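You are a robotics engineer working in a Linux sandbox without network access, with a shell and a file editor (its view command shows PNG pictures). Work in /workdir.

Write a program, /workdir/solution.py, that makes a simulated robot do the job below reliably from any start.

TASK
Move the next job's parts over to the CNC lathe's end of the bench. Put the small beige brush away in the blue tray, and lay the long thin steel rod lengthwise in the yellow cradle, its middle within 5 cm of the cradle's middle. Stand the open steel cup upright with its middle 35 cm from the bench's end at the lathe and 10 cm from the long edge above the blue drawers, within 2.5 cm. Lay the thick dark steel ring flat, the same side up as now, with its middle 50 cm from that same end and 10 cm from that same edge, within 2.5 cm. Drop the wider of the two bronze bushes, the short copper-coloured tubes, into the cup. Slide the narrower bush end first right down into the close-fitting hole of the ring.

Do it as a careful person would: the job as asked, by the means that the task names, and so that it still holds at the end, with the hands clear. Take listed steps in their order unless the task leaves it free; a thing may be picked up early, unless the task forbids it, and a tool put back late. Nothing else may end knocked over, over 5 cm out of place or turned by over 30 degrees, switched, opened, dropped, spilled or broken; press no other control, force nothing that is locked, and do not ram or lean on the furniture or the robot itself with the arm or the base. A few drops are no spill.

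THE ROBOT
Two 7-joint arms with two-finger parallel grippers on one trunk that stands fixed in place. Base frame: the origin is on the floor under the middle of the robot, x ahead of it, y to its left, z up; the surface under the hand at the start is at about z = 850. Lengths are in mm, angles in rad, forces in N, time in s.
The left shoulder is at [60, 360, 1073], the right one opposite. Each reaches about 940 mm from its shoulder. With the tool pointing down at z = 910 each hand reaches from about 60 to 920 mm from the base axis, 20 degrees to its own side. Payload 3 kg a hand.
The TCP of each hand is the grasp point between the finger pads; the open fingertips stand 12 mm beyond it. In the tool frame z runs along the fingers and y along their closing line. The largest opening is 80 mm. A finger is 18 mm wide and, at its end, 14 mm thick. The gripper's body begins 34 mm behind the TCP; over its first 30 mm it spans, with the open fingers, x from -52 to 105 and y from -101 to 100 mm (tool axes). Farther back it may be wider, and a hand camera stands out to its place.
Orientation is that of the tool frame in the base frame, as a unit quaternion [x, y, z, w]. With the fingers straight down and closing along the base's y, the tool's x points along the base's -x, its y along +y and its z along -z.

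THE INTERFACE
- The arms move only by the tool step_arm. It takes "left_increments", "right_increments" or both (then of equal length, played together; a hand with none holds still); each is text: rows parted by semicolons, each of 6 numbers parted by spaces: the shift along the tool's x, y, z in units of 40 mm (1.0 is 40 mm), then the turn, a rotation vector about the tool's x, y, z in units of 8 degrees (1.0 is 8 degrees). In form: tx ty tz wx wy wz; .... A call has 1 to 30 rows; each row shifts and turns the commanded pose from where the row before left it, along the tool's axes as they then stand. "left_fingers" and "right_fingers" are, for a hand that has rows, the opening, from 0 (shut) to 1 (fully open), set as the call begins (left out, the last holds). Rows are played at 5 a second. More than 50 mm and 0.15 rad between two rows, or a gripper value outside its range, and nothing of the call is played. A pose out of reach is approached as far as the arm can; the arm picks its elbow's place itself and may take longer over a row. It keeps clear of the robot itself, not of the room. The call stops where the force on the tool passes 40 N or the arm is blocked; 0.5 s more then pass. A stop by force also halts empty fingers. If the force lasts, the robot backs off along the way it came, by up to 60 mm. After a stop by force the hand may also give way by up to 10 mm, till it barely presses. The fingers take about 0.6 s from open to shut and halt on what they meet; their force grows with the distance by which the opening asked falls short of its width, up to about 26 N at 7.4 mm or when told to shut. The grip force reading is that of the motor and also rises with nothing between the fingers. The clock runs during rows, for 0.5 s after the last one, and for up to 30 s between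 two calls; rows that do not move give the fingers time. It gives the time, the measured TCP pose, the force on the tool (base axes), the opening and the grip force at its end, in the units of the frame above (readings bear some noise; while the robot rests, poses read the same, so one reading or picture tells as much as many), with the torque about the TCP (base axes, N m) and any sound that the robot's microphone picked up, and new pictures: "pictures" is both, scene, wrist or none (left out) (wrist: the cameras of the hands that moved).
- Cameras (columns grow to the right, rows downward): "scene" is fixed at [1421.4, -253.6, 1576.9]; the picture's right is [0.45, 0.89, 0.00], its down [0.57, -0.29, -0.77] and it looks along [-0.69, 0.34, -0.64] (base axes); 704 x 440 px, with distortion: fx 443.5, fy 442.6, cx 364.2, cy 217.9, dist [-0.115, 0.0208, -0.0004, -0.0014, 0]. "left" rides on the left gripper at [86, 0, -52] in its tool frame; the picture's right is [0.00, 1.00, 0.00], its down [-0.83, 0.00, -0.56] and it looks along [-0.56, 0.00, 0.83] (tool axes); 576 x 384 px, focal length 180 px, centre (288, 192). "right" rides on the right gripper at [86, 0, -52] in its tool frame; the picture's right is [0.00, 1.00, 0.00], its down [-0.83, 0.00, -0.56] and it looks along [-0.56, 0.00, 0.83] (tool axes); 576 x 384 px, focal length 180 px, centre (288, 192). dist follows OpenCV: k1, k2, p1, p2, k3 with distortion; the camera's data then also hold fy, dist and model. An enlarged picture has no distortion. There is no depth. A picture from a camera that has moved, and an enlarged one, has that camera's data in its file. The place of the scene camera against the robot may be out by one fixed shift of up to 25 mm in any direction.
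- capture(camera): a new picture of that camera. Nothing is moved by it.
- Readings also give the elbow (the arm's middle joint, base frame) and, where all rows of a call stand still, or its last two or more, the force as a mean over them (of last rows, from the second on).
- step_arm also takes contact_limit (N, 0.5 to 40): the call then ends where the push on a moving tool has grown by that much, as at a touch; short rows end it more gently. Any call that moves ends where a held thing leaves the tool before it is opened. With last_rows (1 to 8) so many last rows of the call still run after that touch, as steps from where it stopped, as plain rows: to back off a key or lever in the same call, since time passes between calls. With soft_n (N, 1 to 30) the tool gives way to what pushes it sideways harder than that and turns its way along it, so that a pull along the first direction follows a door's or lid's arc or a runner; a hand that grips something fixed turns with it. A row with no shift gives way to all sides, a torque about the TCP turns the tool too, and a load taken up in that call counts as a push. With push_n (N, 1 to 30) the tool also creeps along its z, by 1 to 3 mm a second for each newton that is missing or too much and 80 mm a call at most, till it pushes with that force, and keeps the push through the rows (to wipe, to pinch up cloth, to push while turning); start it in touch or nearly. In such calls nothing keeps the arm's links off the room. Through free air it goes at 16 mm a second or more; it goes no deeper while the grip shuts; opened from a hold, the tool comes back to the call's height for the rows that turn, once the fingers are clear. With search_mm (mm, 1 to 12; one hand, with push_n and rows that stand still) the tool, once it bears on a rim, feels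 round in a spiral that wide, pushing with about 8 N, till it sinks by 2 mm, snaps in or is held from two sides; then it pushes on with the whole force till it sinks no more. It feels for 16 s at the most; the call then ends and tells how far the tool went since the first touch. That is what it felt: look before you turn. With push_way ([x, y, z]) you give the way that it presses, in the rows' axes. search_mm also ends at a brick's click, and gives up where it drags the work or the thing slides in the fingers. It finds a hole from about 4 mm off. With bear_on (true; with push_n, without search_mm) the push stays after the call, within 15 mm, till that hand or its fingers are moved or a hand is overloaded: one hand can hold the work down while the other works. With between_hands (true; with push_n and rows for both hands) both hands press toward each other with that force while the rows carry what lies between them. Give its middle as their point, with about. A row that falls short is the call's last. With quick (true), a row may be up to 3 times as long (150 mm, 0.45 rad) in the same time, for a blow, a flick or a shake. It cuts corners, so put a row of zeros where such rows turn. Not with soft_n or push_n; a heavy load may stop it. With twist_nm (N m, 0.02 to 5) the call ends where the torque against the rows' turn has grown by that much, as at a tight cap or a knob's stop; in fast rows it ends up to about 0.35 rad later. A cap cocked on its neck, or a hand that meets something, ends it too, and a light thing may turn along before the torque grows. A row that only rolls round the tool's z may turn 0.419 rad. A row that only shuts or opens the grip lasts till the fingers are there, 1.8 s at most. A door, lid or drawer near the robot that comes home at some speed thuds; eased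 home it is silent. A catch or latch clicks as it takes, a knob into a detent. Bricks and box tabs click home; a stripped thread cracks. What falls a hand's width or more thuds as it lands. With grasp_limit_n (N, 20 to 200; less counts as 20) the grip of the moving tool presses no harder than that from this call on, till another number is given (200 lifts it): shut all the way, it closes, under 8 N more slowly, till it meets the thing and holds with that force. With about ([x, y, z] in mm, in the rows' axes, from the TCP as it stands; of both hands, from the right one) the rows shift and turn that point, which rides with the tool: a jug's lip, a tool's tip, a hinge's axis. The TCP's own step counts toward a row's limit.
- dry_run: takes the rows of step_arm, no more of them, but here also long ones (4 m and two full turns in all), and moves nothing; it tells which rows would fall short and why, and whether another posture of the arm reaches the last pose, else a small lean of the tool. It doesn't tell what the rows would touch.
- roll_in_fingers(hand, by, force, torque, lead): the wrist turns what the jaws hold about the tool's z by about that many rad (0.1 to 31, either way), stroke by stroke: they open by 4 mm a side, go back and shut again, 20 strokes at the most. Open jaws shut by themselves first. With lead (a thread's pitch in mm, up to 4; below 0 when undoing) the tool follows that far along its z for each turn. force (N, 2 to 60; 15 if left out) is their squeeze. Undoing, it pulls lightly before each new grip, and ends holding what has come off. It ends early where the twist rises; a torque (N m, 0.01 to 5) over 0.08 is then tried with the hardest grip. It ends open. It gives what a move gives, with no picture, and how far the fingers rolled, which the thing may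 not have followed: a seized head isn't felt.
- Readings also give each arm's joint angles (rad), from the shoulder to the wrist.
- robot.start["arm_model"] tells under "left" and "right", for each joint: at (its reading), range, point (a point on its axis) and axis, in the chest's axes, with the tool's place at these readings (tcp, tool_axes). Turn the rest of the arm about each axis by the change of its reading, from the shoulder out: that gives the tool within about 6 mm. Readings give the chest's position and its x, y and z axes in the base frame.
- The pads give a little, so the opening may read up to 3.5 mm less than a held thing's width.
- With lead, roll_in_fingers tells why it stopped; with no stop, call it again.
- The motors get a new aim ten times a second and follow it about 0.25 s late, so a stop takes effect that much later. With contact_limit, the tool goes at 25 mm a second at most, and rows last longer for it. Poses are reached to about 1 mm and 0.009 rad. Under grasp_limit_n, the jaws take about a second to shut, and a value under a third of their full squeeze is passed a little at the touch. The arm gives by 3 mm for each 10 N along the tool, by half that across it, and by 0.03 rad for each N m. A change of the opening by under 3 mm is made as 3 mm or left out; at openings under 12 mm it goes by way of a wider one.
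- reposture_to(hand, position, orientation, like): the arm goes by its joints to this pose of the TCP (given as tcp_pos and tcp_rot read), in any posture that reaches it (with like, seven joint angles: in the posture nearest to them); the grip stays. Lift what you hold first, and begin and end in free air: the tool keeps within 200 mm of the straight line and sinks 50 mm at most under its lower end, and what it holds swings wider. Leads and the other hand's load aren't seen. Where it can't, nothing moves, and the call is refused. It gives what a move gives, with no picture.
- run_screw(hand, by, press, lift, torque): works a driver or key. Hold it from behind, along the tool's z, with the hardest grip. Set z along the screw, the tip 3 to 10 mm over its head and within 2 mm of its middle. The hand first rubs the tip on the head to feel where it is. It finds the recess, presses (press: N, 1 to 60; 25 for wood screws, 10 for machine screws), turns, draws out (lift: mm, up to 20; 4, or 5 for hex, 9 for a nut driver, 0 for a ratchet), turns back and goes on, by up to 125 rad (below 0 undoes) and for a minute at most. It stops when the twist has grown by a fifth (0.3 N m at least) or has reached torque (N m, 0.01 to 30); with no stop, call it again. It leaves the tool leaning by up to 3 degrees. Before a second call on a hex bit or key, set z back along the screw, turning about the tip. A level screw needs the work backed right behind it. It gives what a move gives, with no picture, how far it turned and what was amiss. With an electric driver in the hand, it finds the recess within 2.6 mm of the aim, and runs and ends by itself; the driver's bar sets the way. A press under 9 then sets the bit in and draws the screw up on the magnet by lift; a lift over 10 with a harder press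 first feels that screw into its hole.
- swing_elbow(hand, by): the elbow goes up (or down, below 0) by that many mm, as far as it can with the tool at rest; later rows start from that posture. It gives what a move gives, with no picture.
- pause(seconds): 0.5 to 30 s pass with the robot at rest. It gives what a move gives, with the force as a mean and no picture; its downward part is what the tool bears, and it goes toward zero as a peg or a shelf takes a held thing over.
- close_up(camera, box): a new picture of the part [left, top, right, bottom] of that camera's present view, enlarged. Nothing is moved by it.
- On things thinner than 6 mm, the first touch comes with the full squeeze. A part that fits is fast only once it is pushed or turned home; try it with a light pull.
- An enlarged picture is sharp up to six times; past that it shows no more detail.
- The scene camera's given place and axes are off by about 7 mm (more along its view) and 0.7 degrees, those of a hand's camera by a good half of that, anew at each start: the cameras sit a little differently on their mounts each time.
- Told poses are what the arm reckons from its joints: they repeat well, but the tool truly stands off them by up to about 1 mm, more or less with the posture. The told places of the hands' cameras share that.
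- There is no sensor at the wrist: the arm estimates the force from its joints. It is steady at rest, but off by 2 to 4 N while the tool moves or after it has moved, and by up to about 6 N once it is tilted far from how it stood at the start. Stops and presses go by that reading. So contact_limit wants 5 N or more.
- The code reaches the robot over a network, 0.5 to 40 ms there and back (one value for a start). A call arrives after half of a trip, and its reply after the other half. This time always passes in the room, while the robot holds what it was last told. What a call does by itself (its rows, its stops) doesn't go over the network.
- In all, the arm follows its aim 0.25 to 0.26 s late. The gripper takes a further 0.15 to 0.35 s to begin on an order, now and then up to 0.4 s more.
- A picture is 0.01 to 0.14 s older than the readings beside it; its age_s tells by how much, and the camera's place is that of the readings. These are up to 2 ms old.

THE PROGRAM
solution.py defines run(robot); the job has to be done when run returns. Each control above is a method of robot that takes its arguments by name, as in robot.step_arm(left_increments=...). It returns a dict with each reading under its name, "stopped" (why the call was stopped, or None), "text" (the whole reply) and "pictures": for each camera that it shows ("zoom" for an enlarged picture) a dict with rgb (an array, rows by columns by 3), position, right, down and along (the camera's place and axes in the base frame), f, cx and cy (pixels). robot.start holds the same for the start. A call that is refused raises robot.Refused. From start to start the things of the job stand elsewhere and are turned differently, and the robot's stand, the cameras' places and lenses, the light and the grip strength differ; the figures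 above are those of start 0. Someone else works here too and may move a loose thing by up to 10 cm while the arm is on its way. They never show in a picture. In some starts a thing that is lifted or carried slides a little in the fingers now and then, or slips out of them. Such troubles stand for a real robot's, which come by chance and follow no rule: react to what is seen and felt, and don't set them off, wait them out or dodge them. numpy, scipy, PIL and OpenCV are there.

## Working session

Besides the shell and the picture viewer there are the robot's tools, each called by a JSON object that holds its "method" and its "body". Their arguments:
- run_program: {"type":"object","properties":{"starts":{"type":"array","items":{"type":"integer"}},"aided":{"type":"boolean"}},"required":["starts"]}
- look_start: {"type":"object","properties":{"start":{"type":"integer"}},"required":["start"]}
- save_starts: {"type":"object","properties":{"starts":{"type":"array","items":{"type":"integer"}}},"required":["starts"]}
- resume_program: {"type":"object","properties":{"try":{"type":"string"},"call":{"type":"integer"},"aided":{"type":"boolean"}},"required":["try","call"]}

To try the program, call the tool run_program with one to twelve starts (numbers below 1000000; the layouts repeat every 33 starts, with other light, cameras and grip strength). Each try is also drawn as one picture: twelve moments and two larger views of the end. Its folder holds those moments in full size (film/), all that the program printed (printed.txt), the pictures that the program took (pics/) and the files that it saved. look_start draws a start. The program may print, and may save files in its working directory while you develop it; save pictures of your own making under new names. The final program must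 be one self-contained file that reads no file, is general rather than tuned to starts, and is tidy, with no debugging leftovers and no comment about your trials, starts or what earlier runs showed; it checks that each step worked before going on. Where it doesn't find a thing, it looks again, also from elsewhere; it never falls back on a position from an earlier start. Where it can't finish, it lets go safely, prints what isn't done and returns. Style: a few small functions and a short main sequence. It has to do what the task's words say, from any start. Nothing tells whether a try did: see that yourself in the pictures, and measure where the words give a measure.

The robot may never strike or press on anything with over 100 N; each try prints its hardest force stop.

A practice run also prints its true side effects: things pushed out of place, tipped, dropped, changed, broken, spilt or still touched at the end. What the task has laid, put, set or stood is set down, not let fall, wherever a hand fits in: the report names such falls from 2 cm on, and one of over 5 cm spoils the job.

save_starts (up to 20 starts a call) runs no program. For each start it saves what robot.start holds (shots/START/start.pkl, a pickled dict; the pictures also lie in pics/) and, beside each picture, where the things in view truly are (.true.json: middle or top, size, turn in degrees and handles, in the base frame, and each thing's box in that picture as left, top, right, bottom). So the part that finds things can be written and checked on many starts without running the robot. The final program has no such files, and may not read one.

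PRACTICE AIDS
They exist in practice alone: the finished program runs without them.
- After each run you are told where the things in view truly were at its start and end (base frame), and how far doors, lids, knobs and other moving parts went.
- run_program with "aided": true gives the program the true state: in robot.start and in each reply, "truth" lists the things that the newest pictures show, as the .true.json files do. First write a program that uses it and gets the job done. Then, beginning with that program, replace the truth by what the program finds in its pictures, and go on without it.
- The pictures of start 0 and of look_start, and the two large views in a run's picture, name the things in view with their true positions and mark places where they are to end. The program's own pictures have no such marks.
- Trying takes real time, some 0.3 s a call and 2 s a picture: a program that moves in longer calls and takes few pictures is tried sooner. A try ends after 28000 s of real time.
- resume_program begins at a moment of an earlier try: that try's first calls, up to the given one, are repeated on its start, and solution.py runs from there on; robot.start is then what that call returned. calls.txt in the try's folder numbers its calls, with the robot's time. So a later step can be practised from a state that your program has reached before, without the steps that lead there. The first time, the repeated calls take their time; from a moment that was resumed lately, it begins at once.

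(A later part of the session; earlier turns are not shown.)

```bash
cd /workdir; cat dev/p1_core.py dev/p2_things.py
```

```text
"""Moves the next job's parts to the lathe's end of the bench.

Lengths are in mm, angles in rad. A pose is a 4 x 4 matrix in the base frame. A hand's pose is
that of its TCP with z up from the fingers and x away from its camera.
"""
from contextlib import suppress
from dataclasses import dataclass, field, replace
from itertools import product

import cv2
import numpy as np
from scipy.ndimage import gaussian_filter1d
from scipy.optimize import least_squares
from scipy.sparse.csgraph import dijkstra
from scipy.spatial import KDTree
from scipy.spatial.transform import Rotation

BENCH = 850.0            # height of the bench top
HOVER = 980.0            # height of an empty hand that travels
FLIP = np.array([-1.0, 1.0, -1.0])      # from a hand's axes to its tool's axes
HAND_CAMERA = np.array([-86.0, 0.0, 52.0, 1.0])     # its place in the hand's frame


class Trouble(Exception):
    """A step did not work."""


# ---------------------------------------------------------------- poses

def pose(x=0.0, y=0.0, z=0.0, yaw=0.0, lean_x=0.0, lean_y=0.0):
    """Poses turned by yaw, then leaned so that their lower end swings toward (lean_x, lean_y)."""
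    x, y, z, yaw, lean_x, lean_y = np.broadcast_arrays(x, y, z, yaw, lean_x, lean_y)
    zero = np.zeros(x.size)
    turn = (Rotation.from_rotvec(np.c_[lean_y.ravel(), -lean_x.ravel(), zero])
            * Rotation.from_rotvec(np.c_[zero, zero, yaw.ravel()]))
    out = np.tile(np.eye(4), (x.size, 1, 1))
    out[:, :3, :3], out[:, :3, 3] = turn.as_matrix(), np.c_[x.ravel(), y.ravel(), z.ravel()]
    return out.reshape(x.shape + (4, 4))


def poses(*values):
    """The poses for all combinations of the given values."""
    return pose(*np.array(list(product(*map(np.atleast_1d, values))), float).T)


def numbers(p):
    """The six numbers that pose() takes."""
    swing = -p[..., :2, 2]
    size = np.linalg.norm(swing, axis=-1, keepdims=True)
    lean = swing * np.arctan2(size, p[..., 2, 2:3]) / np.maximum(size, 1e-9)
    yaw = np.arctan2(p[..., 1, 0] - p[..., 0, 1], p[..., 0, 0] + p[..., 1, 1])
    return np.concatenate([p[..., :3, 3], yaw[..., None], lean], -1)


def apply(p, points):
    return points @ np.swapaxes(p[..., :3, :3], -1, -2) + p[..., None, :3, 3]


def raised(p, by):
    return pose(z=by) @ p


def apart(p, q):
    """The distance of two poses along the bench."""
    return np.linalg.norm(p[..., :2, 3] - q[..., :2, 3], axis=-1)


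def wrap(angle):
    return (angle + np.pi) % (2 * np.pi) - np.pi


def ramp(value, low, high):
    return np.clip((value - low) / (high - low), 0, 1)


def grid(*values):
    return np.array(list(product(*map(np.atleast_1d, values))), float)


# ---------------------------------------------------------------- arms

class Arm:
    """One arm: its last readings, its reach and its moves."""
    UPPER_ARM, FOREARM, FOREARM_KINK, WRIST_UP, WRIST_BACK = 326.5, 392.5, 0.21, 207.0, 88.0
    ELBOW_UP = [0, -0.9, 0, 2.6, 0, 1.4, 0]

    def __init__(self, robot, name):
        self.robot, self.name = robot, name
        self.side = 1 if name == "left" else -1
        self.shoulder = np.add(robot.start["chest position"], robot.start["arm_model"][name]["point"][0])
        self.rest = pose(340, self.side * 360, 1130)
        self.camera_error, self.tints = np.zeros(6), []
        self.gripped = None     # the width of what the fingers have shut on
        self.read(robot.start)

    def read(self, reply):
        self.pose = pose(*reply[self.name + "_tcp_pos"])
        self.pose[:3, :3] = Rotation.from_quat(reply[self.name + "_tcp_rot"]).as_matrix() * FLIP
        self.width = reply[self.name + "_grip_width"]
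        self.twisted = np.abs(reply[self.name + "_joint angles"])[[0, 2, 4]].max() > 1.2

    def to_wrist(self, p):
        return p[..., :3, 3] + self.WRIST_UP * p[..., :3, 2] - self.shoulder

    def spare_reach(self, p):
        way = self.to_wrist(p)
        up = (way * p[..., :3, 2]).sum(-1)
        out = np.sqrt((way ** 2).sum(-1) - up ** 2)
        return self.UPPER_ARM + self.FOREARM - np.hypot(out - self.WRIST_BACK, up)

    def straightness(self, p):
        """From 0 to 1, how near the hand comes to the line of the forearm, where the wrist would flip."""
        x, y, up = np.moveaxis(self.to_wrist(p), -1, 0)
        out = np.hypot(x, y) - self.WRIST_BACK
        far = np.hypot(out, up)
        cosine = (far ** 2 + self.FOREARM ** 2 - self.UPPER_ARM ** 2) / (2 * far * self.FOREARM)
        forearm = np.arctan2(out, -up) - np.arccos(np.minimum(cosine, 1)) - self.FOREARM_KINK
        lean = -(p[..., 0, 2] * x + p[..., 1, 2] * y) / np.hypot(x, y)
        return ramp(forearm - lean, 0.55, 0)

    def wrist(self, p):
        """The yaw at the middle of the last joint's range, and how far the pose is turned from it."""
        x, y, _, yaw, lean_x, lean_y = np.moveaxis(numbers(p), -1, 0)
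        out = np.arctan2(y - self.shoulder[1], x - self.shoulder[0])
        middle = out - self.side * np.pi / 4 - 0.8 * (lean_y * np.cos(out) - lean_x * np.sin(out))
        return middle, wrap(yaw - middle)

    def play(self, rows, opening=None, **options):
        """Makes one call of step_arm; tells whether it ran to its end."""
        options[self.name + "_increments"] = ";".join(" ".join(f"{v:.5f}" for v in row) for row in rows)
        if opening is not None:
            options[self.name + "_fingers"], self.gripped = opening / 80, None
        try:
            reply = self.robot.step_arm(**options)
        except self.robot.Refused:
            return False
        self.read(reply)
        return not reply["stopped"]

    def move(self, goal, step=48.0, **options):
        """Goes straight to a pose, easing in and out."""
        ends = np.array([self.pose, goal])
        first, last = np.c_[numbers(ends)[:, :3], sum(self.wrist(ends)), numbers(ends)[:, 4:]]
        way = last - first
        count = int(1.5 * max(np.linalg.norm(way[:3]) / step, np.linalg.norm(way[3:]) / 0.13)) + 2
        s = np.linspace(0, 1, count + 1)
        return self.follow(pose(*(first + np.outer(s * s * (3 - 2 * s), way)).T), **options)

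    def follow(self, path, **options):
        """Goes through the poses; tells whether it got to the last one with no stop."""
        steps = np.linalg.inv(path[:-1]) @ path[1:]
        turns = np.degrees(Rotation.from_matrix(steps[:, :3, :3]).as_rotvec())
        rows = np.c_[steps[:, :3, 3] * FLIP / 40, turns * FLIP / 8]
        played = all(self.play(rows[i:i + 30], **options) for i in range(0, len(rows), 30))
        return played and np.linalg.norm(self.pose[:3, 3] - path[-1, :3, 3]) < 12

    def rise(self, height, **options):
        by = height - self.pose[2, 3]
        return by < 3 or self.move(raised(self.pose, by), step=20, **options)

    def travel(self, goal, **options):
        """Takes the empty hand to a pose by a way over everything on the bench."""
        return self.rise(min(HOVER, goal[2, 3])) and self.move(goal, **options)

    def park(self):
        """Takes the empty hand back from the bench, and the arm into its plain posture."""
        self.travel(self.rest)
        with suppress(self.robot.Refused):
            self.read(self.robot.reposture_to(hand=self.name, position=self.rest[:3, 3].tolist(),
                                              orientation=[0, 1, 0, 0], like=self.ELBOW_UP))

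    def grip(self, opening):
        self.play(np.zeros((4, 6)), opening)
        self.gripped = None if opening else self.width

    def holds(self):
        return self.gripped is not None and self.width > max(self.gripped - 5, 4)


def hand_points(opening):
    """Points on the underside of a hand with its fingers at this opening."""
    half = opening / 2
    finger = np.r_[grid([-9, 0, 9], [half, half + 7, half + 14], -12),
                   grid([-10, 10], half + 19, 13), grid([-10, 10], half + 24, 22)]
    body = np.r_[grid([-20, 0, 20], np.linspace(-101, 101, 21), 34), grid([-28, 28], np.linspace(-100, 100, 9), 95)]
    block = grid([29, 40, 52], [-17, 0, 17], 44)
    camera = np.r_[grid(-90, [-22, 0, 22], 46), grid([-106, -72, -50], [-22, 0, 22], 62)]
    return np.r_[finger, finger * [1, -1, 1], body, block, camera]


# ---------------------------------------------------------------- things

@dataclass(eq=False)
class Thing:
    """A thing on the bench. Its own origin is the middle of its foot, its own x its long way."""
    name: str
    blocks: list                    # what it takes up: x, y, half length, half width, rounding, height
    turns: int = 2                  # in how many turns about z it looks the same
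    floor: float = 0.0              # height of the floor on which it bears other things
    width: float = 0.0              # between the shut fingers
    opening: float = 0.0            # of the fingers that go round it
    lift: float = 25.0              # how far it keeps over everything when it is carried
    grasps: list = field(default_factory=list)      # the hand's pose in the thing's frame, and its cost
    pose: np.ndarray = None         # where it was last seen or put
    seen_from: float = np.inf       # how far off the camera was that gave this pose
    lost: bool = True               # whether it has to be looked for
    settled: bool = True            # whether it left the hand as it was meant to
    tipped: int = 0                 # by how many quarter turns it has rolled over
    blocked: list = field(default_factory=list)     # the poses of a hand that have not worked
    missed_by: list = field(default_factory=list)   # the arms that have not got it into its hole
    track: list = field(default_factory=list)       # its sightings since it last moved

    def turned(self, p):
        """For each pose, all those that look the same."""
        return p[..., None, :, :] @ pose(yaw=np.arange(self.turns) * 2 * np.pi / self.turns)

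    def stance(self):
        return self.name + ("", " on its side", " on its back")[self.tipped]

    def top(self):
        return np.array([[0.0, 0.0, self.blocks[0][5]]])

    def box(self):
        _, _, a, b, _, height = self.blocks[0]
        return grid([-a, a], [-b, b], [0, height])

    def footprint(self):
        _, _, a, b, rounding, _ = self.blocks[0]
        if rounding >= a:
            return circle(a, 0, 24)
        return grid(np.linspace(-a, a, int(a / 4)), [-b, 0, b], 0)


def circle(radius, z, count):
    angle = np.arange(count) * 2 * np.pi / count
    return np.c_[radius * np.cos(angle), radius * np.sin(angle), np.full(count, float(z))]


def grasps(along, across, height, leans, rolls=(0,), lean_cost=0.08):
    """Grasps with the middle of the pads at the given places, leaned by so many degrees."""
    found = []
    for x, y, lean, roll in grid(along, across, leans, rolls):
        hand = pose(x, y, height, 0, np.radians(lean), np.radians(roll)) @ pose(z=3.5)
        lowest = apply(hand, hand_points(40))[:, 2].min()
        if lowest > -6:
            cost = lean_cost * abs(lean) + abs(roll) + ((x - np.mean(along)) / 30) ** 2
            found.append((raised(hand, max(0, 2 - lowest)), cost))
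    return found


def rod_grasps(along, leans=(0,), rolls=(0,)):
    return [(hand @ pose(yaw=yaw), cost) for hand, cost in grasps(along, 0, 8, leans, rolls) for yaw in (0, np.pi)]


def round_thing(name, radius, height, **rest):
    return Thing(name, [(0, 0, radius, radius, radius, height)], turns=24, **rest)


def make_things():
    leans = (0, -8, 8, -16, 16)
    walls = [(0, s * 58.5, 85, 1.5, 0, 30) for s in (-1, 1)] + [(s * 83.5, 0, 1.5, 60, 0, 30) for s in (-1, 1)]
    wedges = [(a * 130, b * y, 20, half, 0, top) for a, b in product((-1, 1), repeat=2)
              for y, half, top in ((54, 31, 28), (64, 21, 45), (74, 11, 62))]
    return [
        Thing("cradle", [(0, 0, 150, 85, 0, 10)] + wedges, floor=10),
        Thing("tray", [(0, 0, 85, 60, 0, 4)] + walls, floor=4),
        Thing("brush", [(0, 0, 47.5, 18, 0, 34)], width=36, opening=56, lift=15,
              grasps=grasps((-26, -13, 0, 13, 26), 0, 22, (0, -12, 12, -22, 22, 30, 38))),
        Thing("rod", [(0, 0, 150, 9, 0, 16)], turns=1, width=17, opening=40, lift=45,
              grasps=rod_grasps(-28, (0, -14, 14), (0, -7, 7))),
        round_thing("cup", 35, 60, floor=8, width=70, opening=80, lift=40,
                    grasps=grasps(0, 0, 37, leans, lean_cost=0.5)),
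        round_thing("ring", 40, 25, width=26, opening=39, grasps=grasps(0, (-26.6, 26.6), 16, leans, lean_cost=0.5)),
        round_thing("wide bush", 20, 35, width=39, opening=58, grasps=grasps(0, 0, 27, leans, lean_cost=0.5)),
        round_thing("narrow bush", 16, 35, width=31.5, opening=50,
                    grasps=grasps(0, 0, 26.5, leans, lean_cost=3) + [(pose(z=41.5), 60)]),
    ]


# ---------------------------------------------------------------- planning

PLACES = {"cup": pose(100, 350), "ring": pose(100, 500)}      # from the long edge and from the lathe's end
RELAY_COST = 10


@dataclass
class Goal:
    """Where a thing is to go."""
    thing: Thing
    sites: callable                 # gives for an arm the poses that will do, with their costs
    reached: callable = None
    host: Thing = None              # what takes the thing up
    deliver: callable = None        # how it gets there, unless it is plainly set down
    first: "Goal" = None            # what has to hold before
    grasps: list = None             # those that it takes, unless they are the thing's own


def near_parts(points, things):
    """For each part of the things: its top, the sets of points that come near it, and how far beside it they are."""
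    flat = points[..., :2].astype(np.float32)
    middles = flat.mean(1)
    spread = np.linalg.norm(flat - middles[:, None], axis=-1).max(initial=0)
    for thing in things:
        for x, y, a, b, rounding, height in thing.blocks:
            block = (thing.pose @ pose(x, y)).astype(np.float32)
            near = np.linalg.norm(middles - block[:2, 3], axis=1) < spread + np.hypot(a, b) + 60
            out = np.abs((flat[near] - block[:2, 3]) @ block[:2, :2]) - np.float32([a, b]) + rounding
            yield block[2, 3] + height, near, np.hypot(*np.maximum(out, 0).transpose(2, 0, 1)) - rounding


def clearance(points, things, floor):
    """For each set of points, how near it comes to those parts of the things that stand over a floor."""
    least = np.full(len(points), 60.0)
    for top, near, beside in near_parts(points, things):
        if top > floor + 1:
            least[near] = np.minimum(least[near], np.maximum(beside, points[near, :, 2] - top).min(1))
    return least


def climb(points, things):
    """For each set of points, how far it has to rise to get over the things that are under or close beside it."""
    most = np.zeros(len(points))
    for top, near, beside in near_parts(points, things):
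        most[near] = np.maximum(most[near], (top - points[near, :, 2] - 2 * np.maximum(beside - 18, 0)).max(1))
    return most


def squeeze(room, least, ample):
    """A cost that grows as room gets short."""
    return np.where(room < least, np.inf, 10 * (np.maximum(ample - room, 0) / (ample - least)) ** 2)


def hover_over(hand):
    return raised(hand, np.maximum(HOVER - hand[..., 2, 3], 60))


def hand_costs(arm, thing, grasp, sites, others):
    """For each site of the thing, the best pose of a hand that has it in this grasp, and its cost."""
    hands = thing.turned(sites) @ grasp
    turn = arm.wrist(hands)[1]
    cost = (squeeze(np.minimum(arm.spare_reach(hands), arm.spare_reach(hover_over(hands)) + 4), 8, 40)
            + squeeze(2.86 - np.abs(turn), 0.15, 0.6) + 0.3 * np.abs(turn - arm.side * np.pi / 4)
            + 20 * arm.straightness(hands) ** 2)
    for blocked in thing.blocked:
        cost += 15 * (np.abs(hands - blocked)[..., :3, :] < [0.4, 0.4, 0.4, 10]).all((-1, -2))
    able = np.isfinite(cost)
    room = clearance(apply(hands[able], hand_points(thing.opening)), others, sites[:, 2, 3].min())
    cost[able] += squeeze(room, 4, 22)
    best = np.arange(len(sites)), cost.argmin(1)
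    return hands[best], cost[best]


def best_moves(arm, goal, fixed, fixed_costs, sites, others):
    """For each site, the best move of one arm between it and one of the fixed sites: cost, grasp, hand."""
    thing, best = goal.thing, [(np.inf, None, None)] * len(sites)
    for grasp, grasp_cost in (goal.grasps or thing.grasps) if len(sites) and len(fixed) else ():
        hands, costs = hand_costs(arm, thing, grasp, fixed, others)
        i = (costs + fixed_costs).argmin()
        if np.isfinite(costs[i]):
            totals = grasp_cost + costs[i] + fixed_costs[i] + hand_costs(arm, thing, grasp, sites, others)[1]
            best = [old if old[0] <= total else (total, grasp, hands[i]) for old, total in zip(best, totals)]
    return best


def with_room(thing, sites, costs, others, least, ample):
    """Those sites that leave room round the thing, the best first, with their costs."""
    room = clearance(apply(sites, thing.footprint()), others, sites[:, 2, 3].min(initial=np.inf))
    costs = costs + squeeze(room, least, ample)
    order = np.argsort(costs)[:np.isfinite(costs).sum()]
    return sites[order], costs[order]


def free_sites(cell, thing):
    """Places on the bare bench between the arms."""
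    yaws = 0 if thing.turns > 2 else np.radians(np.arange(0, 360 // thing.turns, 15))
    sites = poses(cell.corner[0, 3] + np.arange(50, 280, 20), np.arange(-200, 201, 20), BENCH, yaws)
    sites = sites[np.min([apart(sites, cell.corner @ place) for place in PLACES.values()], axis=0) > 110]
    costs = (sites[:, 1, 3] / 150) ** 2 + ((sites[:, 0, 3] - cell.corner[0, 3] - 120) / 100) ** 2
    far = np.max([np.linalg.norm(sites[:, :2, 3] - arm.shoulder[:2], axis=1) for arm in cell.arms], axis=0)
    sites, costs = with_room(thing, sites, costs + squeeze(820 - far, 0, 60), cell.others(thing), 8, 45)
    return sites[:250], costs[:250]


def drag_sites(cell, thing):
    """Places near by with a straight and clear way to them."""
    shifts = grid(range(-90, 91, 15), range(-90, 91, 15), 0)
    sites = pose(*shifts.T) @ thing.pose
    points = apply(thing.pose, thing.footprint())
    swept = np.concatenate([points + part * shifts[:, None] for part in (0.25, 0.5, 0.75)], axis=1)
    good = (clearance(swept, cell.others(thing), BENCH) > 3) & (sites[:, 0, 3] > cell.corner[0, 3] + 80)
    return sites[good], apart(sites[good], thing.pose) / 50


def aside(cell, thing):
    return Goal(thing, lambda arm: free_sites(cell, thing))


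def stage(cell, goal, spots, costs, **rest):
    """A goal on the way to another one: those of the spots from which the thing can get on."""
    thing = goal.thing
    onward = [[move[0] for move in best_moves(arm, goal, *goal.sites(arm), spots, cell.others(thing))]
              for arm in cell.arms]
    costs = costs + np.min(onward, axis=0) + RELAY_COST
    return Goal(thing, lambda arm: with_room(thing, spots, costs, cell.others(thing), 8, 12), **rest)


def best_move(cell, goal):
    """The cost of the best single move to a goal, and that move: arm, grasp, the hand's pose at the thing, goal."""
    options = [(np.inf, None)]
    for arm in cell.arms:
        sites, costs = goal.sites(arm)
        moves = best_moves(arm, goal, goal.thing.pose[None], np.zeros(1), sites, cell.others(goal.thing))
        options += [(cost + extra, (arm, grasp, hand, goal)) for (cost, grasp, hand), extra in zip(moves, costs)]
    return min(options, key=lambda option: option[0])


def plan(cell, goal):
    """The next move toward a goal, straight there or to a place between the arms; None if there is none."""
    cost, move = best_move(cell, goal)
    if cost > RELAY_COST:
        relay_cost, relay = best_move(cell, stage(cell, goal, *free_sites(cell, goal.thing)))
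        return relay if relay_cost < cost else move
    return move


def plan_clearing(cell, goal):
    """The next move of a loose thing that is in the way of a goal, or one that drags the rod into the open."""
    thing = goal.thing
    for other in cell.others(thing):
        if other.grasps and other is not goal.host:
            kept, other.pose = other.pose, None
            helps = plan(cell, goal)
            other.pose = kept
            move = helps and plan(cell, aside(cell, other))
            if move:
                return move
    if thing.name == "rod" and not plan(cell, aside(cell, thing)):
        _, move = best_move(cell, stage(cell, aside(cell, thing), *drag_sites(cell, thing), deliver=drag,
                                        grasps=rod_grasps(range(-135, 50, 15))))
        if move:
            return move
    raise Trouble(f"no hand can bring the {thing.name} to its place")


def best_landing(cell, arm, grasp, goal):
    """The pose in which the hand sets down what it holds."""
    sites, costs = goal.sites(arm)
    if len(sites):
        hands, hand_cost = hand_costs(arm, goal.thing, grasp, sites, cell.others(goal.thing))
        total = costs + hand_cost + 0.3 * np.abs(arm.wrist(hands)[1] - arm.wrist(arm.pose)[1])
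        if np.isfinite(total.min()):
            return hands[total.argmin()]
    raise Trouble(f"the {goal.thing.name} cannot be set down")


def route(cell, arm, thing, grasp, goal):
    """The poses on the bench by which a held thing gets to a goal, round other things rather than over them."""
    ends, size = np.array([arm.pose, goal]), np.array([20, 20, 0.25])
    first, last = numbers(ends @ np.linalg.inv(grasp))
    way = np.r_[last[:2] - first[:2], np.diff(sum(arm.wrist(ends)))] / size
    nodes = np.r_[[np.zeros(3), way], grid(*(np.arange(min(0, w) - 7, max(0, w) + 8) for w in way.round()))]
    x, y, yaw = (first[[0, 1, 3]] + nodes * size).T
    sites = pose(x, y, BENCH, yaw)
    hands = raised(sites @ grasp, 70)
    cost = (1 + (climb(apply(sites, thing.footprint()), cell.others(thing)) / (thing.lift / 2)) ** 3
            + (np.maximum(np.abs(x - cell.corner[0, 3] - 250) - 170, 0) / 12) ** 3
            + 60 * arm.straightness(hands) ** 3
            + 1000 * ((arm.spare_reach(hands) < 8) | (np.abs(arm.wrist(hands)[1]) > 2.7)))
    graph = KDTree(nodes).sparse_distance_matrix(KDTree(nodes), 1.8, output_type="coo_matrix")
    graph.data *= cost[graph.row] + cost[graph.col]
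    onward, path = dijkstra(graph, indices=1, return_predecessors=True)[1], [0]
    while path[-1] != 1:
        path.append(onward[path[-1]])
    run = np.r_[0, np.cumsum(np.linalg.norm(np.diff(nodes[path], axis=0), axis=1) + 0.001)]
    at = np.arange(-2, run[-1] + 2.5, 0.5)
    offsets = np.array([np.interp(at, run, values) for values in nodes[path].T]).T
    x, y, yaw = (first[[0, 1, 3]] + gaussian_filter1d(offsets, 1.5, axis=0, mode="nearest") * size).T
    return pose(x, y, BENCH, yaw, *np.linspace(first[4:], last[4:], len(at)).T)
```

```bash
cd /workdir; cat dev/p3_cell.py
```

```text
# ---------------------------------------------------------------- the cell

class Cell:
    """The two arms, and what their cameras have shown of the bench."""
    HOSTS = {"wide bush": "cup", "narrow bush": "ring"}
    LOOKOUTS = {"left": [(630, 420, 1090, 0), (640, 150, 1000, 1.1), (630, 150, 1090, -0.3), (640, 150, 1000, -1.7)],
                "right": [(640, 0, 1000, 1.9), (630, -20, 1090, 0.3), (640, 0, 1000, -1.1)],
                "corner": [(-300, 1070, 0), (-290, 1080, 0.1), (-310, 1030, -0.5), (-280, 1110, -0.2)]}

    def __init__(self, robot):
        self.robot, self.rng = robot, np.random.default_rng(0)
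        self.arms = self.left, self.right = Arm(robot, "left"), Arm(robot, "right")
        self.things = {thing.name: thing for thing in make_things()}
        self.looks = make_looks()
        self.corner = None      # of the bench at the lathe: x runs from the long edge, y from the end
        self.tracks = []

    def others(self, thing):
        return [other for other in self.things.values() if other.name != thing.name and other.pose is not None]

    def go(self, arm, goal, **options):
        """Takes an empty hand to a pose, with the other arm out of the way."""
        for other in self.arms:
            if other.twisted or other is not arm and apart(other.pose, other.rest) > 20:
                other.park()
        return arm.travel(goal, **options)

    def view(self, arm):
        picture = self.robot.capture(camera=arm.name)["pictures"][arm.name]
        return View(picture, arm.pose, arm.width, arm.camera_error, arm.tints)

    def level(self, thing, sites):
        """The height of what would bear a thing at each site."""
        level = np.full(len(sites), BENCH)
        for other in self.others(thing):
            if other.name in ("cradle", "tray"):
                local = apply(np.linalg.inv(other.pose), sites[:, :3, 3])
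                level[(np.abs(local[:, :2]) < other.blocks[0][2:4]).all(1)] += other.floor
        return level

    def possible(self, thing, sites):
        """Which sites lie on the bench, at the right height, and near where the thing was."""
        good = (np.abs(sites[:, :2, 3] - self.corner[:2, 3] - [260, 770]) < [270, 620]).all(1)
        good &= np.abs(sites[:, 2, 3] - self.level(thing, sites)) < 1
        return good if thing.lost else good & (apart(sites, thing.pose) < 170)

    def expect(self, thing, site):
        """Notes where a thing should have come to rest."""
        x, y, _, yaw = numbers(site)[:4]
        thing.pose, thing.track = pose(x, y, self.level(thing, site[None])[0], yaw if thing.turns <= 2 else 0), []

    def fit_near(self, view, thing):
        """The pose near a thing's last one that fits the picture best, and its score."""
        looks = replace(self.looks[thing.stance()], enough=0.36 if thing.name == "cradle" else 0.6)
        if thing.pose is None or view.score(looks, thing.pose[None])[1][0] < 0.7 * looks.enough:
            return None, 0
        site, score = view.settle(looks, thing.pose[None], self.rng, 15, pull=0.002)
        return (site, score) if score > 0.4 and apart(site, thing.pose) < 25 else (None, 0)

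    def fit_anywhere(self, view, thing):
        """The same for all poses that the thing may have come to."""
        looks = self.looks[thing.stance()]
        sites = view.guesses(looks, BENCH + np.array([0, 0, 4, 10]), 30000, self.rng)
        sites = sites[self.possible(thing, sites)]
        if not len(sites):
            return None, 0
        site, score = view.settle(looks, sites[np.argsort(-view.score(looks, sites, 3)[0])[:200]], self.rng)
        if thing.name == "rod":
            site, score = view.settle(looks, site @ poses(np.arange(-120, 121, 3), 0, 0, [0, np.pi]), self.rng, 15)
        return (site, score) if self.possible(thing, site[None])[0] else (None, 0)

    def fit_hosted(self, view, bush, host):
        """The same for a bush that is in the cup, or in or on the ring, where its top shows best."""
        play, face = np.arange(-7, 7.1, 0.7), np.arange(-36, 36.1, 1.2)
        local = poses(play, play, host.floor) if host.floor else poses([-1, 0, 1], [-1, 0, 1], np.arange(-3, 28, 0.5))
        if not host.floor and not bush.settled:
            local = np.r_[local, poses(face, face, host.top()[0, 2])]
        sites = pose(*host.pose[:3, 3]) @ local
        looks = self.looks[bush.name]
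        scores = view.score(replace(looks, edges=looks.edges[:2]), sites)[0]
        return sites[scores.argmax()], scores.max()

    def locate(self, view, thing):
        """The pose in which the picture shows a thing, with its score; that is 0 if it doesn't show."""
        found = [self.fit_near(view, thing)]
        if found[-1][1] < 0.62:
            site, score = self.fit_anywhere(view, thing)
            found += [(site, score)] if score > max(0.48, found[-1][1] + 0.05) else []
        host = self.things.get(self.HOSTS.get(thing.name))
        if host and host.pose is not None:
            site, score = self.fit_hosted(view, thing, host)
            if score > 0.4 and (score > found[-1][1] or apart(found[-1][0], host.pose) < 40):
                found += [(site, score)]
        site, score = found[-1]
        sight = view.range * (0.55 if thing.tipped else 1)
        return (site, score) if score and view.distance(site) < sight else (None, 0)

    def locate_tipped(self, view, brush, site, score):
        """The same for a brush that may have tipped over; notes it if another way up fits clearly better."""
        for quarters in range(3):
            found = self.locate(view, replace(brush, tipped=quarters, pose=None))
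            if found[1] > max(0.62, score + 0.05):
                (site, score), brush.tipped = found, quarters
        return site, score

    def look(self, arm, expected=None, held=None, grasp=None):
        """Takes a picture and notes where it shows things; an expected thing that doesn't show is lost."""
        view = self.view(arm)
        if held:
            view.hide(arm.pose @ np.linalg.inv(grasp), held.box())
        if expected:
            expected.lost = True
        seen = []
        for thing in self.things.values():
            site, score = (None, 0) if thing is held else self.locate(view, thing)
            if thing is expected and thing.name == "brush":
                site, score = self.locate_tipped(view, thing, site, score)
            if score and not self.mistaken(view, thing, site, score) and not self.known_better(view, thing, site):
                self.note(arm, view, thing, site, score)
                seen.append(thing)
        self.calibrate()
        for thing in seen:
            thing.pose = pose(*view.shift(arm.camera_error, apply(thing.pose, thing.top()))) @ thing.pose

    def mistaken(self, view, thing, site, score):
        """Whether the other bush fits better in the place of this one."""
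        if thing.name not in self.HOSTS or thing.pose is not None and apart(site, thing.pose) <= 15:
            return False
        other, = set(self.HOSTS) - {thing.name}
        return view.settle(self.looks[other], site[None], self.rng, 8)[1] > score

    def known_better(self, view, thing, site):
        """Whether a long thing has been seen at about this site from nearer by."""
        distance = view.distance(site)
        return (thing.turns <= 2 and not thing.lost and distance > 1.3 * thing.seen_from
                and apart(site, thing.pose) < distance / 7)

    def note(self, arm, view, thing, site, score):
        """Keeps a sighting; those of round things also serve to calibrate the cameras."""
        if thing.pose is None or apart(site, thing.pose) > 20:
            thing.track = []
        if thing.turns > 2:
            site = pose(*site[:3, 3])
        elif thing.turns == 2 and thing.tipped != 1 and thing.pose is not None and site[:2, 0] @ thing.pose[:2, 0] < 0:
            site = site @ pose(yaw=np.pi)
        thing.pose, thing.lost, thing.seen_from = site, False, view.distance(site)
        if thing.turns > 2 and score > 0.5 and site[2, 3] == BENCH:
            if not thing.track:
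                self.tracks.append(thing.track)
            top = apply(site, thing.top())
            ray = apply(np.linalg.inv(view.camera), top)[0]
            doubt = 0.4 + 0.003 * (ray @ ray) / (view.camera[2, 3] - top[0, 2])
            thing.track.append((self.arms.index(arm), view.told, ray, top[0, 2], doubt))

    def calibrate(self):
        """Finds the cameras' errors with which all sightings of each round thing agree best."""
        tracks = [[np.array(part) for part in zip(*track)] for track in self.tracks if len(track) > 1]
        scale = np.array([2.2, 2.2, 5, 0.004, 0.004, 0.004])

        def misfits(errors):
            mounts = np.array([mount(error * scale) for error in errors.reshape(2, 6)])
            out = [errors]
            for arm, told, ray, z, doubt in tracks:
                camera = told @ mounts[arm]
                ray = np.einsum("nij,nj->ni", camera[:, :3, :3], ray)
                place = camera[:, :2, 3] + ray[:, :2] * ((z - camera[:, 2, 3]) / ray[:, 2])[:, None]
                out.append(((place - np.average(place, 0, doubt ** -2)) / doubt[:, None]).ravel())
            return np.concatenate(out)
        errors = least_squares(misfits, np.ravel([arm.camera_error / scale for arm in self.arms]), loss="soft_l1").x
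        self.left.camera_error, self.right.camera_error = errors.reshape(2, 6) * scale

    def find_corner(self):
        """Finds the corner, in the end from just inside the long edge, where the bench's front does not show."""
        corners = poses(np.arange(440, 680, 3), np.arange(-760, -440, 5), BENCH)
        edge = 525 if self.corner is None else self.corner[0, 3]
        for lookout in self.LOOKOUTS["corner"] * 2:
            self.go(self.right, pose(edge + 115, *lookout))
            view = self.view(self.right)
            site, score = view.settle(self.looks["corner"], corners, self.rng, 10)
            if score > 0.55 and 12 < view.camera[0, 3] - site[0, 3] < 60:
                return site
            edge = site[0, 3] if score > 0.55 else edge
        raise Trouble("the bench's end was not found")

    def survey(self):
        """Looks at the bench from several heights and sides. A hand that starts beside the lathe first leaves it."""
        if self.right.pose[1, 3] < -350:
            self.right.move(pose(y=-330 - self.right.pose[1, 3]) @ self.right.pose)
        self.corner = self.find_corner()
        for arm in self.arms:
            for lookout in self.LOOKOUTS[arm.name]:
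                self.go(arm, pose(*lookout), opening=80)
                self.look(arm)
        self.corner = self.find_corner()
        for thing in self.things.values():
            with suppress(Trouble):
                self.find(thing)

    def find(self, thing):
        """Looks for a lost thing: where it last was, then all along the bench."""
        places = [(x, y, 1050, turn) for turn in (0, 1.2) for y in (-250, 0, 200, 400, 600) for x in (620, 780)]
        if thing.pose is not None:
            places[:0] = [(*thing.pose[:2, 3], z, turn) for z, turn in ((1010, 0), (1040, 1.4), (1000, -1.2))]
        for x, y, z, turn in places:
            if not thing.lost:
                return
            arm = min(self.arms, key=lambda arm: np.hypot(*(arm.shoulder[:2] - [x, y])))
            way = np.array([x, max(y, self.corner[1, 3] + 280)]) - arm.shoulder[:2]
            x, y = arm.shoulder[:2] + way * min(1, 700 / np.hypot(*way))
            self.go(arm, pose(x, y, z, np.arctan2(way[1], way[0]) - arm.side * turn), opening=80)
            self.look(arm, thing)
        if thing.lost:
            raise Trouble(f"the {thing.name} was not found")
```

```bash
cd /workdir; cat dev/p4_job.py
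```

```text
# ---------------------------------------------------------------- handling

def lower(arm, goal, step=4.0, force=6):
    """Goes down till it touches; gives how far it stays over the goal."""
    for _ in range(3):
        height = arm.pose[2, 3]
        if arm.move(goal, step, contact_limit=force) or height - arm.pose[2, 3] < 2:
            break
    return arm.pose[2, 3] - goal[2, 3]


def aim(cell, arm, thing, hand):
    """Looks at a thing; gives the pose to take it in, or None if things no longer lie as planned."""
    planned, tipped = thing.pose, thing.tipped
    cell.look(arm, thing)
    if thing.lost or thing.tipped != tipped:
        thing.blocked.append(hand)
        return None
    moved = thing.pose @ np.linalg.inv(planned)
    room = clearance(apply(moved @ hand[None], hand_points(thing.opening)), cell.others(thing), thing.pose[2, 3])[0]
    return moved @ hand if apart(thing.pose, planned) <= 20 and abs(numbers(moved)[3]) <= 0.2 and room >= 3 else None


def approach(cell, arm, thing, hand):
    """Comes down over a thing, and aims from high up and again from close by; gives what aim() gives."""
    if not cell.go(arm, hover_over(hand), opening=thing.opening):
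        thing.blocked.append(hand)
        return None
    hand = aim(cell, arm, thing, hand)
    if hand is None:
        return None
    arm.move(raised(hand, max(45, BENCH + 88 - (hand @ HAND_CAMERA)[2])), step=20, contact_limit=10)
    return aim(cell, arm, thing, hand)


def lifted(hand, grasp, lift):
    """The hand's pose with the foot of what it holds so far over the bench."""
    return raised(hand, BENCH + lift - (hand @ np.linalg.inv(grasp))[..., 2, 3])


def take(arm, thing, hand):
    """Grips a thing, and checks by the fingers' opening that it is held."""
    if not arm.move(raised(hand, 40), contact_limit=10) or lower(arm, hand, step=6) > 3:
        thing.blocked.append(hand)
        raise Trouble(f"the hand does not get down to the {thing.name}")
    arm.grip(0)
    if abs(arm.width - thing.width) > 5:
        arm.grip(thing.opening)
        raise Trouble(f"the {thing.name} is not between the fingers")
    thing.settled = False


def check_balance(cell, arm, rod, grasp, hand):
    """Lifts the rod, and puts it back unless it is seen to hang level."""
    if arm.move(lifted(hand, grasp, 100), step=15) and not cell.view(arm).rod_is_level(arm.pose):
        lower(arm, hand, step=6)
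        let_go(arm, rod)
        raise Trouble("the rod hangs askew")


def haul(cell, arm, thing, grasp, goal):
    """Carries a thing slowly to a pose of the hand, and no higher than what lies along its way asks for."""
    way = route(cell, arm, thing, grasp, goal) @ grasp
    points = np.r_[apply(np.linalg.inv(grasp), thing.footprint()), hand_points(thing.width)]
    heights = way[:, 2, 3] + thing.lift + climb(apply(way, points), cell.others(thing))
    heights[[0, -1]] = np.maximum(heights[[0, -1]], [arm.pose[2, 3], goal[2, 3]])
    rows = np.arange(len(way))
    way[:, 2, 3] = (heights - 7 * np.abs(rows - rows[:, None])).max(1)
    arrived = arm.holds() and arm.rise(way[0, 2, 3]) and arm.follow(np.r_[[arm.pose], way[1:]])
    if not arm.holds():
        raise Trouble(f"the {thing.name} was lost on the way")
    if not arrived:
        raise Trouble(f"the arm does not get there with the {thing.name}")


def carry(cell, arm, grasp, goal, landing=best_landing):
    """Brings what the hand holds over its best site, as it looks from there; gives the hand's pose at the site."""
    for looks in range(6):
        hand = landing(cell, arm, grasp, goal)
        if looks and apart(hand, arm.pose) < 10 and np.abs(hand - arm.pose)[:3, :3].max() < 0.3:
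            return hand
        haul(cell, arm, goal.thing, grasp, lifted(hand, grasp, 75 if goal.host else 0))
        cell.look(arm, goal.host, goal.thing, grasp)
        if goal.host and goal.host.lost or goal.first and not goal.first.reached():
            raise Trouble(f"the {goal.host.name} is not where it was")
    raise Trouble(f"the place for the {goal.thing.name} keeps changing")


def let_go(arm, thing):
    thing.settled = arm.holds()
    arm.grip(min(thing.opening, thing.width + 12))


def set_down(cell, arm, grasp, goal):
    hand = carry(cell, arm, grasp, goal)
    arm.move(raised(hand, 25), step=15, contact_limit=10)
    gap = lower(arm, raised(hand, -4), step=3)
    if gap > 20 or not arm.holds():
        raise Trouble(f"the {goal.thing.name} was not set down")
    let_go(arm, goal.thing)


def drop_in(cell, arm, grasp, goal):
    hand = carry(cell, arm, grasp, goal)
    if lower(arm, raised(hand, -14)) > 9 or not arm.holds():
        raise Trouble(f"the {goal.thing.name} does not go in")
    let_go(arm, goal.thing)


def dipped(side, shift, depth, lean=22):
    """The narrow bush in the frame of the hole's mouth, leaned by so many degrees about one edge of its foot."""
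    return pose(0, side * (16 + shift), -depth) @ pose(lean_y=-side * np.radians(lean)) @ pose(0, -side * 16)


def best_dip(cell, arm, grasp, goal):
    """The cost of dipping the bush into its hole, the hand's upright pose at the mouth, and the side to lean to."""
    options = []
    for side in (1, -1):
        leaned = dipped(side, 5, 0) @ grasp
        hands, costs = hand_costs(arm, goal.thing, leaned, goal.sites(arm)[0], cell.others(goal.thing))
        options.append((costs[0], hands[0] @ np.linalg.inv(leaned) @ grasp, side))
    return min(options, key=lambda option: option[0])


def dip(arm, bush, grasp, mouth, side):
    """Feels for the ring's face, dips the bush's edge into the hole and rights the bush against the hole's side;
    gives how deep it then goes in."""
    arm.move(mouth @ dipped(side, 8, -14) @ grasp, step=15, contact_limit=10)
    face = lower(arm, mouth @ dipped(side, 8, 6) @ grasp, step=1.5) - 6
    if not -4 < face < 9:
        bush.blocked.append(mouth @ dipped(side, 5, 0) @ grasp)
        raise Trouble("the ring's face is not felt")
    mouth = raised(mouth, face)
    rows, *keys = np.transpose([(0, 8, 0, 22), (1, 8, -4, 22), (4, -7, -4, 22), (8, -7, 3.4, 22), (14, 2.5, 3.4, 22),
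                                (27, 4.5, 3.4, 0), (30, 4.5, 5.4, 0)])
    arm.follow(mouth @ dipped(side, *(np.interp(np.arange(31), rows, key) for key in keys)) @ grasp)
    return 15 - lower(arm, raised(arm.pose, (mouth @ grasp)[2, 3] - 15 - arm.pose[2, 3]), step=3)


def slide_in(cell, arm, grasp, goal):
    mouth = carry(cell, arm, grasp, goal, lambda *args: best_dip(*args)[1]) @ np.linalg.inv(grasp)
    cost, _, side = best_dip(cell, arm, grasp, goal)
    if not np.isfinite(cost) or dip(arm, goal.thing, grasp, mouth, side) < 1.7 and arm.holds():
        goal.thing.missed_by.append(arm)
        raise Trouble("the narrow bush does not go in")
    let_go(arm, goal.thing)
    press_home(arm, BENCH + goal.thing.top()[0, 2] + 12)
    goal.thing.settled = True


def press_home(arm, height):
    """Presses on the bush with the fingertips, crosswise by turns, till the hand gets down to this height."""
    for force in (20, 20, 30, 30):
        x, y, _, yaw = numbers(arm.pose)[:4]
        hand = pose(x, y, height, yaw - np.sign(arm.wrist(arm.pose)[1]) * np.pi / 2)
        arm.rise(height + 32)
        arm.move(raised(hand, 32), opening=6)
        gap = lower(arm, raised(hand, -4), step=3, force=force) - 4
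        if gap < 2.5:
            return
        if gap > 24:
            break
    raise Trouble("the narrow bush does not go right down")


def drag(cell, arm, grasp, goal):
    arm.move(best_landing(cell, arm, grasp, goal), step=6, contact_limit=12)
    let_go(arm, goal.thing)


def upending(yaw=0.0):
    """The poses of a hand that swings the brush, held near one end, from lying to standing."""
    angle = np.linspace(0, np.pi / 2, 25)
    height = 73.5 * np.sin(angle) + 17 * np.cos(angle)
    return pose(26, yaw=yaw) @ pose(0, 0, height, 0, angle - np.pi / 4) @ pose(z=3.5)


def upending_sites(cell, arm, brush, turn):
    """Sites with room and reach to swing the brush up, and down again after a turn; the best first."""
    others, yaws = cell.others(brush), np.radians(np.arange(0, 360, 15))
    sites = cell.corner @ poses(np.arange(75, 330, 25), np.arange(320, 1075, 25), 0, yaws) @ pose(-26)
    laid = sites @ upending(turn)[0] @ np.linalg.inv(upending()[0])
    costs = apart(sites, brush.pose) / 100 + squeeze(clearance(apply(laid, brush.footprint()), others, BENCH), 8, 45)
    for hand in np.r_[upending()[[0, -1]], upending(turn)[[0, -1]]]:
        costs += hand_costs(arm, replace(brush, turns=1), hand, sites, others)[1]
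    sites, costs = with_room(brush, sites, costs, others, 8, 45)
    return sites[:20], costs[:20]


def swing(arm, brush, path):
    """Takes the brush through these poses of the hand, just over the bench, and sets it down."""
    arm.move(raised(path[0], 12), step=10)
    if arm.follow(np.r_[[arm.pose], raised(path[1:], 12)]):
        lower(arm, raised(path[-1], -4), step=3)
    let_go(arm, brush)


def turn_over(cell, arm, grasp, goal):
    """Stands the brush on end, takes it again from another side, and lays it down on its bristles."""
    brush = goal.thing
    turn = brush.tipped * np.pi / 2 * np.sign(arm.pose[:3, 1] @ brush.pose[:3, 1])

    def landing(*_):
        for site in upending_sites(cell, arm, brush, turn)[0]:
            return site @ grasp
        raise Trouble("there is no room to right the brush")
    site = carry(cell, arm, grasp, goal, landing) @ np.linalg.inv(grasp)
    swing(arm, brush, site @ upending())
    down = site @ upending(turn)[::-1]
    cell.go(arm, raised(down[0], 60), opening=brush.opening)
    take(arm, brush, down[0])
    swing(arm, brush, down)
    brush.tipped = 0


def put_aside(cell, arm, thing, grasp):
    """Lets go safely of what the hand holds."""
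    with suppress(Trouble):
        set_down(cell, arm, grasp, aside(cell, thing))
    if arm.holds():
        lower(arm, lifted(arm.pose, grasp, -4))
        let_go(arm, thing)


def shift(cell, arm, grasp, hand, goal):
    """Makes one planned move of a thing, and looks where it has come to."""
    thing = goal.thing
    hand = approach(cell, arm, thing, hand)
    if hand is None or goal.reached and goal.reached() and thing.settled:
        return
    try:
        take(arm, thing, hand)
        if thing.name == "rod" and goal.deliver is not drag:
            check_balance(cell, arm, thing, grasp, hand)
        (goal.deliver or set_down)(cell, arm, grasp, goal)
    except Trouble as trouble:
        print(f"Trying again, as {trouble}.")
        if arm.holds():
            put_aside(cell, arm, thing, grasp)
    cell.expect(thing, arm.pose @ np.linalg.inv(grasp))
    arm.rise(HOVER)
    arm.grip(thing.opening)
    cell.look(arm, thing)


def bring(cell, goal):
    """Moves a thing, from hand to hand where it must, till it is seen at its goal; gives the number of moves."""
    for moves in range(14):
        for thing in filter(None, (goal.host, goal.thing)):
            cell.find(thing)
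        due = goal.first if goal.first and not goal.first.reached() and not goal.reached() else goal
        move = None if due.reached() and due.thing.settled else plan(cell, due)
        if due.reached() and not move:
            return moves
        shift(cell, *(move or plan_clearing(cell, due)))
    raise Trouble(f"the {goal.thing.name} does not get to its place")


# ---------------------------------------------------------------- the job

def within(thing, host):
    """The numbers of a thing's pose in another one's frame."""
    return numbers(np.linalg.inv(host.pose) @ thing.pose)


def upright(cell, brush):
    return Goal(brush, lambda arm: upending_sites(cell, arm, brush, brush.tipped * np.pi / 2),
                lambda: not brush.tipped, deliver=turn_over, grasps=[(upending()[0], 0)])


def brush_in_tray(cell, brush, tray):
    def sites(arm):
        local = poses(np.arange(-54, 55, 9), np.arange(-32, 33, 8), tray.floor, np.radians(np.arange(0, 180, 12)))
        local = local[(np.abs(apply(local, brush.footprint())[..., :2]) < [82, 57]).all((1, 2))]
        return with_room(brush, tray.pose @ local, apart(local, pose()) / 50, cell.others(brush), 5, 14)

    def reached():
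        x, y = within(brush, tray)[:2]
        return abs(x) < 66 and abs(y) < 42 and not brush.tipped
    return Goal(brush, sites, reached, tray, first=upright(cell, brush))


def rod_in_cradle(rod, cradle):
    def sites(arm):
        along, roll = grid((0, 7, 14, 21), np.radians((0, -5, 5, -10, 10, -16, 16))).T
        local = pose(along, 0, cradle.floor + 8, 0, 0, roll) @ pose(z=-8)
        costs = abs(along - 7) / 10 + 12 * abs(roll)
        return np.concatenate(cradle.turned(cradle.pose)[:, None] @ local), np.tile(costs, 2)

    def reached():
        x, y, _, yaw = within(rod, cradle)[:4]
        return np.hypot(x, y) < 38 and abs(y) < 18 and abs(np.sin(yaw)) < 0.1
    return Goal(rod, sites, reached, cradle)


def on_its_place(cell, thing, tolerance=20):
    place, play = cell.corner @ PLACES[thing.name], poses((-6, 0, 6), (-6, 0, 6))
    return Goal(thing, lambda arm: with_room(thing, place @ play, apart(play, pose()), cell.others(thing), 3, 10),
                lambda: apart(thing.pose, place) < tolerance)


def bush_in(cell, bush, host, deliver):
    def sites(arm):
        mouth = raised(host.pose, host.top()[0, 2])[None]
        return mouth, ramp(arm.spare_reach(mouth), 120, 0) + 3 * bush.missed_by.count(arm)

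    def reached():
        return apart(bush.pose, host.pose) < 14 and bush.pose[2, 3] < BENCH + 9
    return Goal(bush, sites, reached, host, deliver, on_its_place(cell, host, tolerance=13))


def work(cell):
    """Goes through the job, and again till a fresh look shows all of it done; gives what isn't done."""
    cradle, tray, brush, rod, cup, ring, wide, narrow = cell.things.values()
    goals = [brush_in_tray(cell, brush, tray), rod_in_cradle(rod, cradle), on_its_place(cell, cup),
             on_its_place(cell, ring), bush_in(cell, wide, cup, drop_in), bush_in(cell, narrow, ring, slide_in)]
    for again in range(4):
        moves, troubles = 0, []
        for goal in goals:
            goal.thing.lost |= again > 0
            try:
                moves += bring(cell, goal)
            except Trouble as trouble:
                troubles.append(trouble)
        if not moves and (again > 1 or not troubles):
            break
    return troubles


def run(robot):
    cell = Cell(robot)
    try:
        cell.survey()
        troubles = work(cell)
    except Trouble as trouble:
        troubles = [trouble]
    for trouble in troubles:
        print("Not done:", trouble)
    for arm in cell.arms:
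        arm.park()
```

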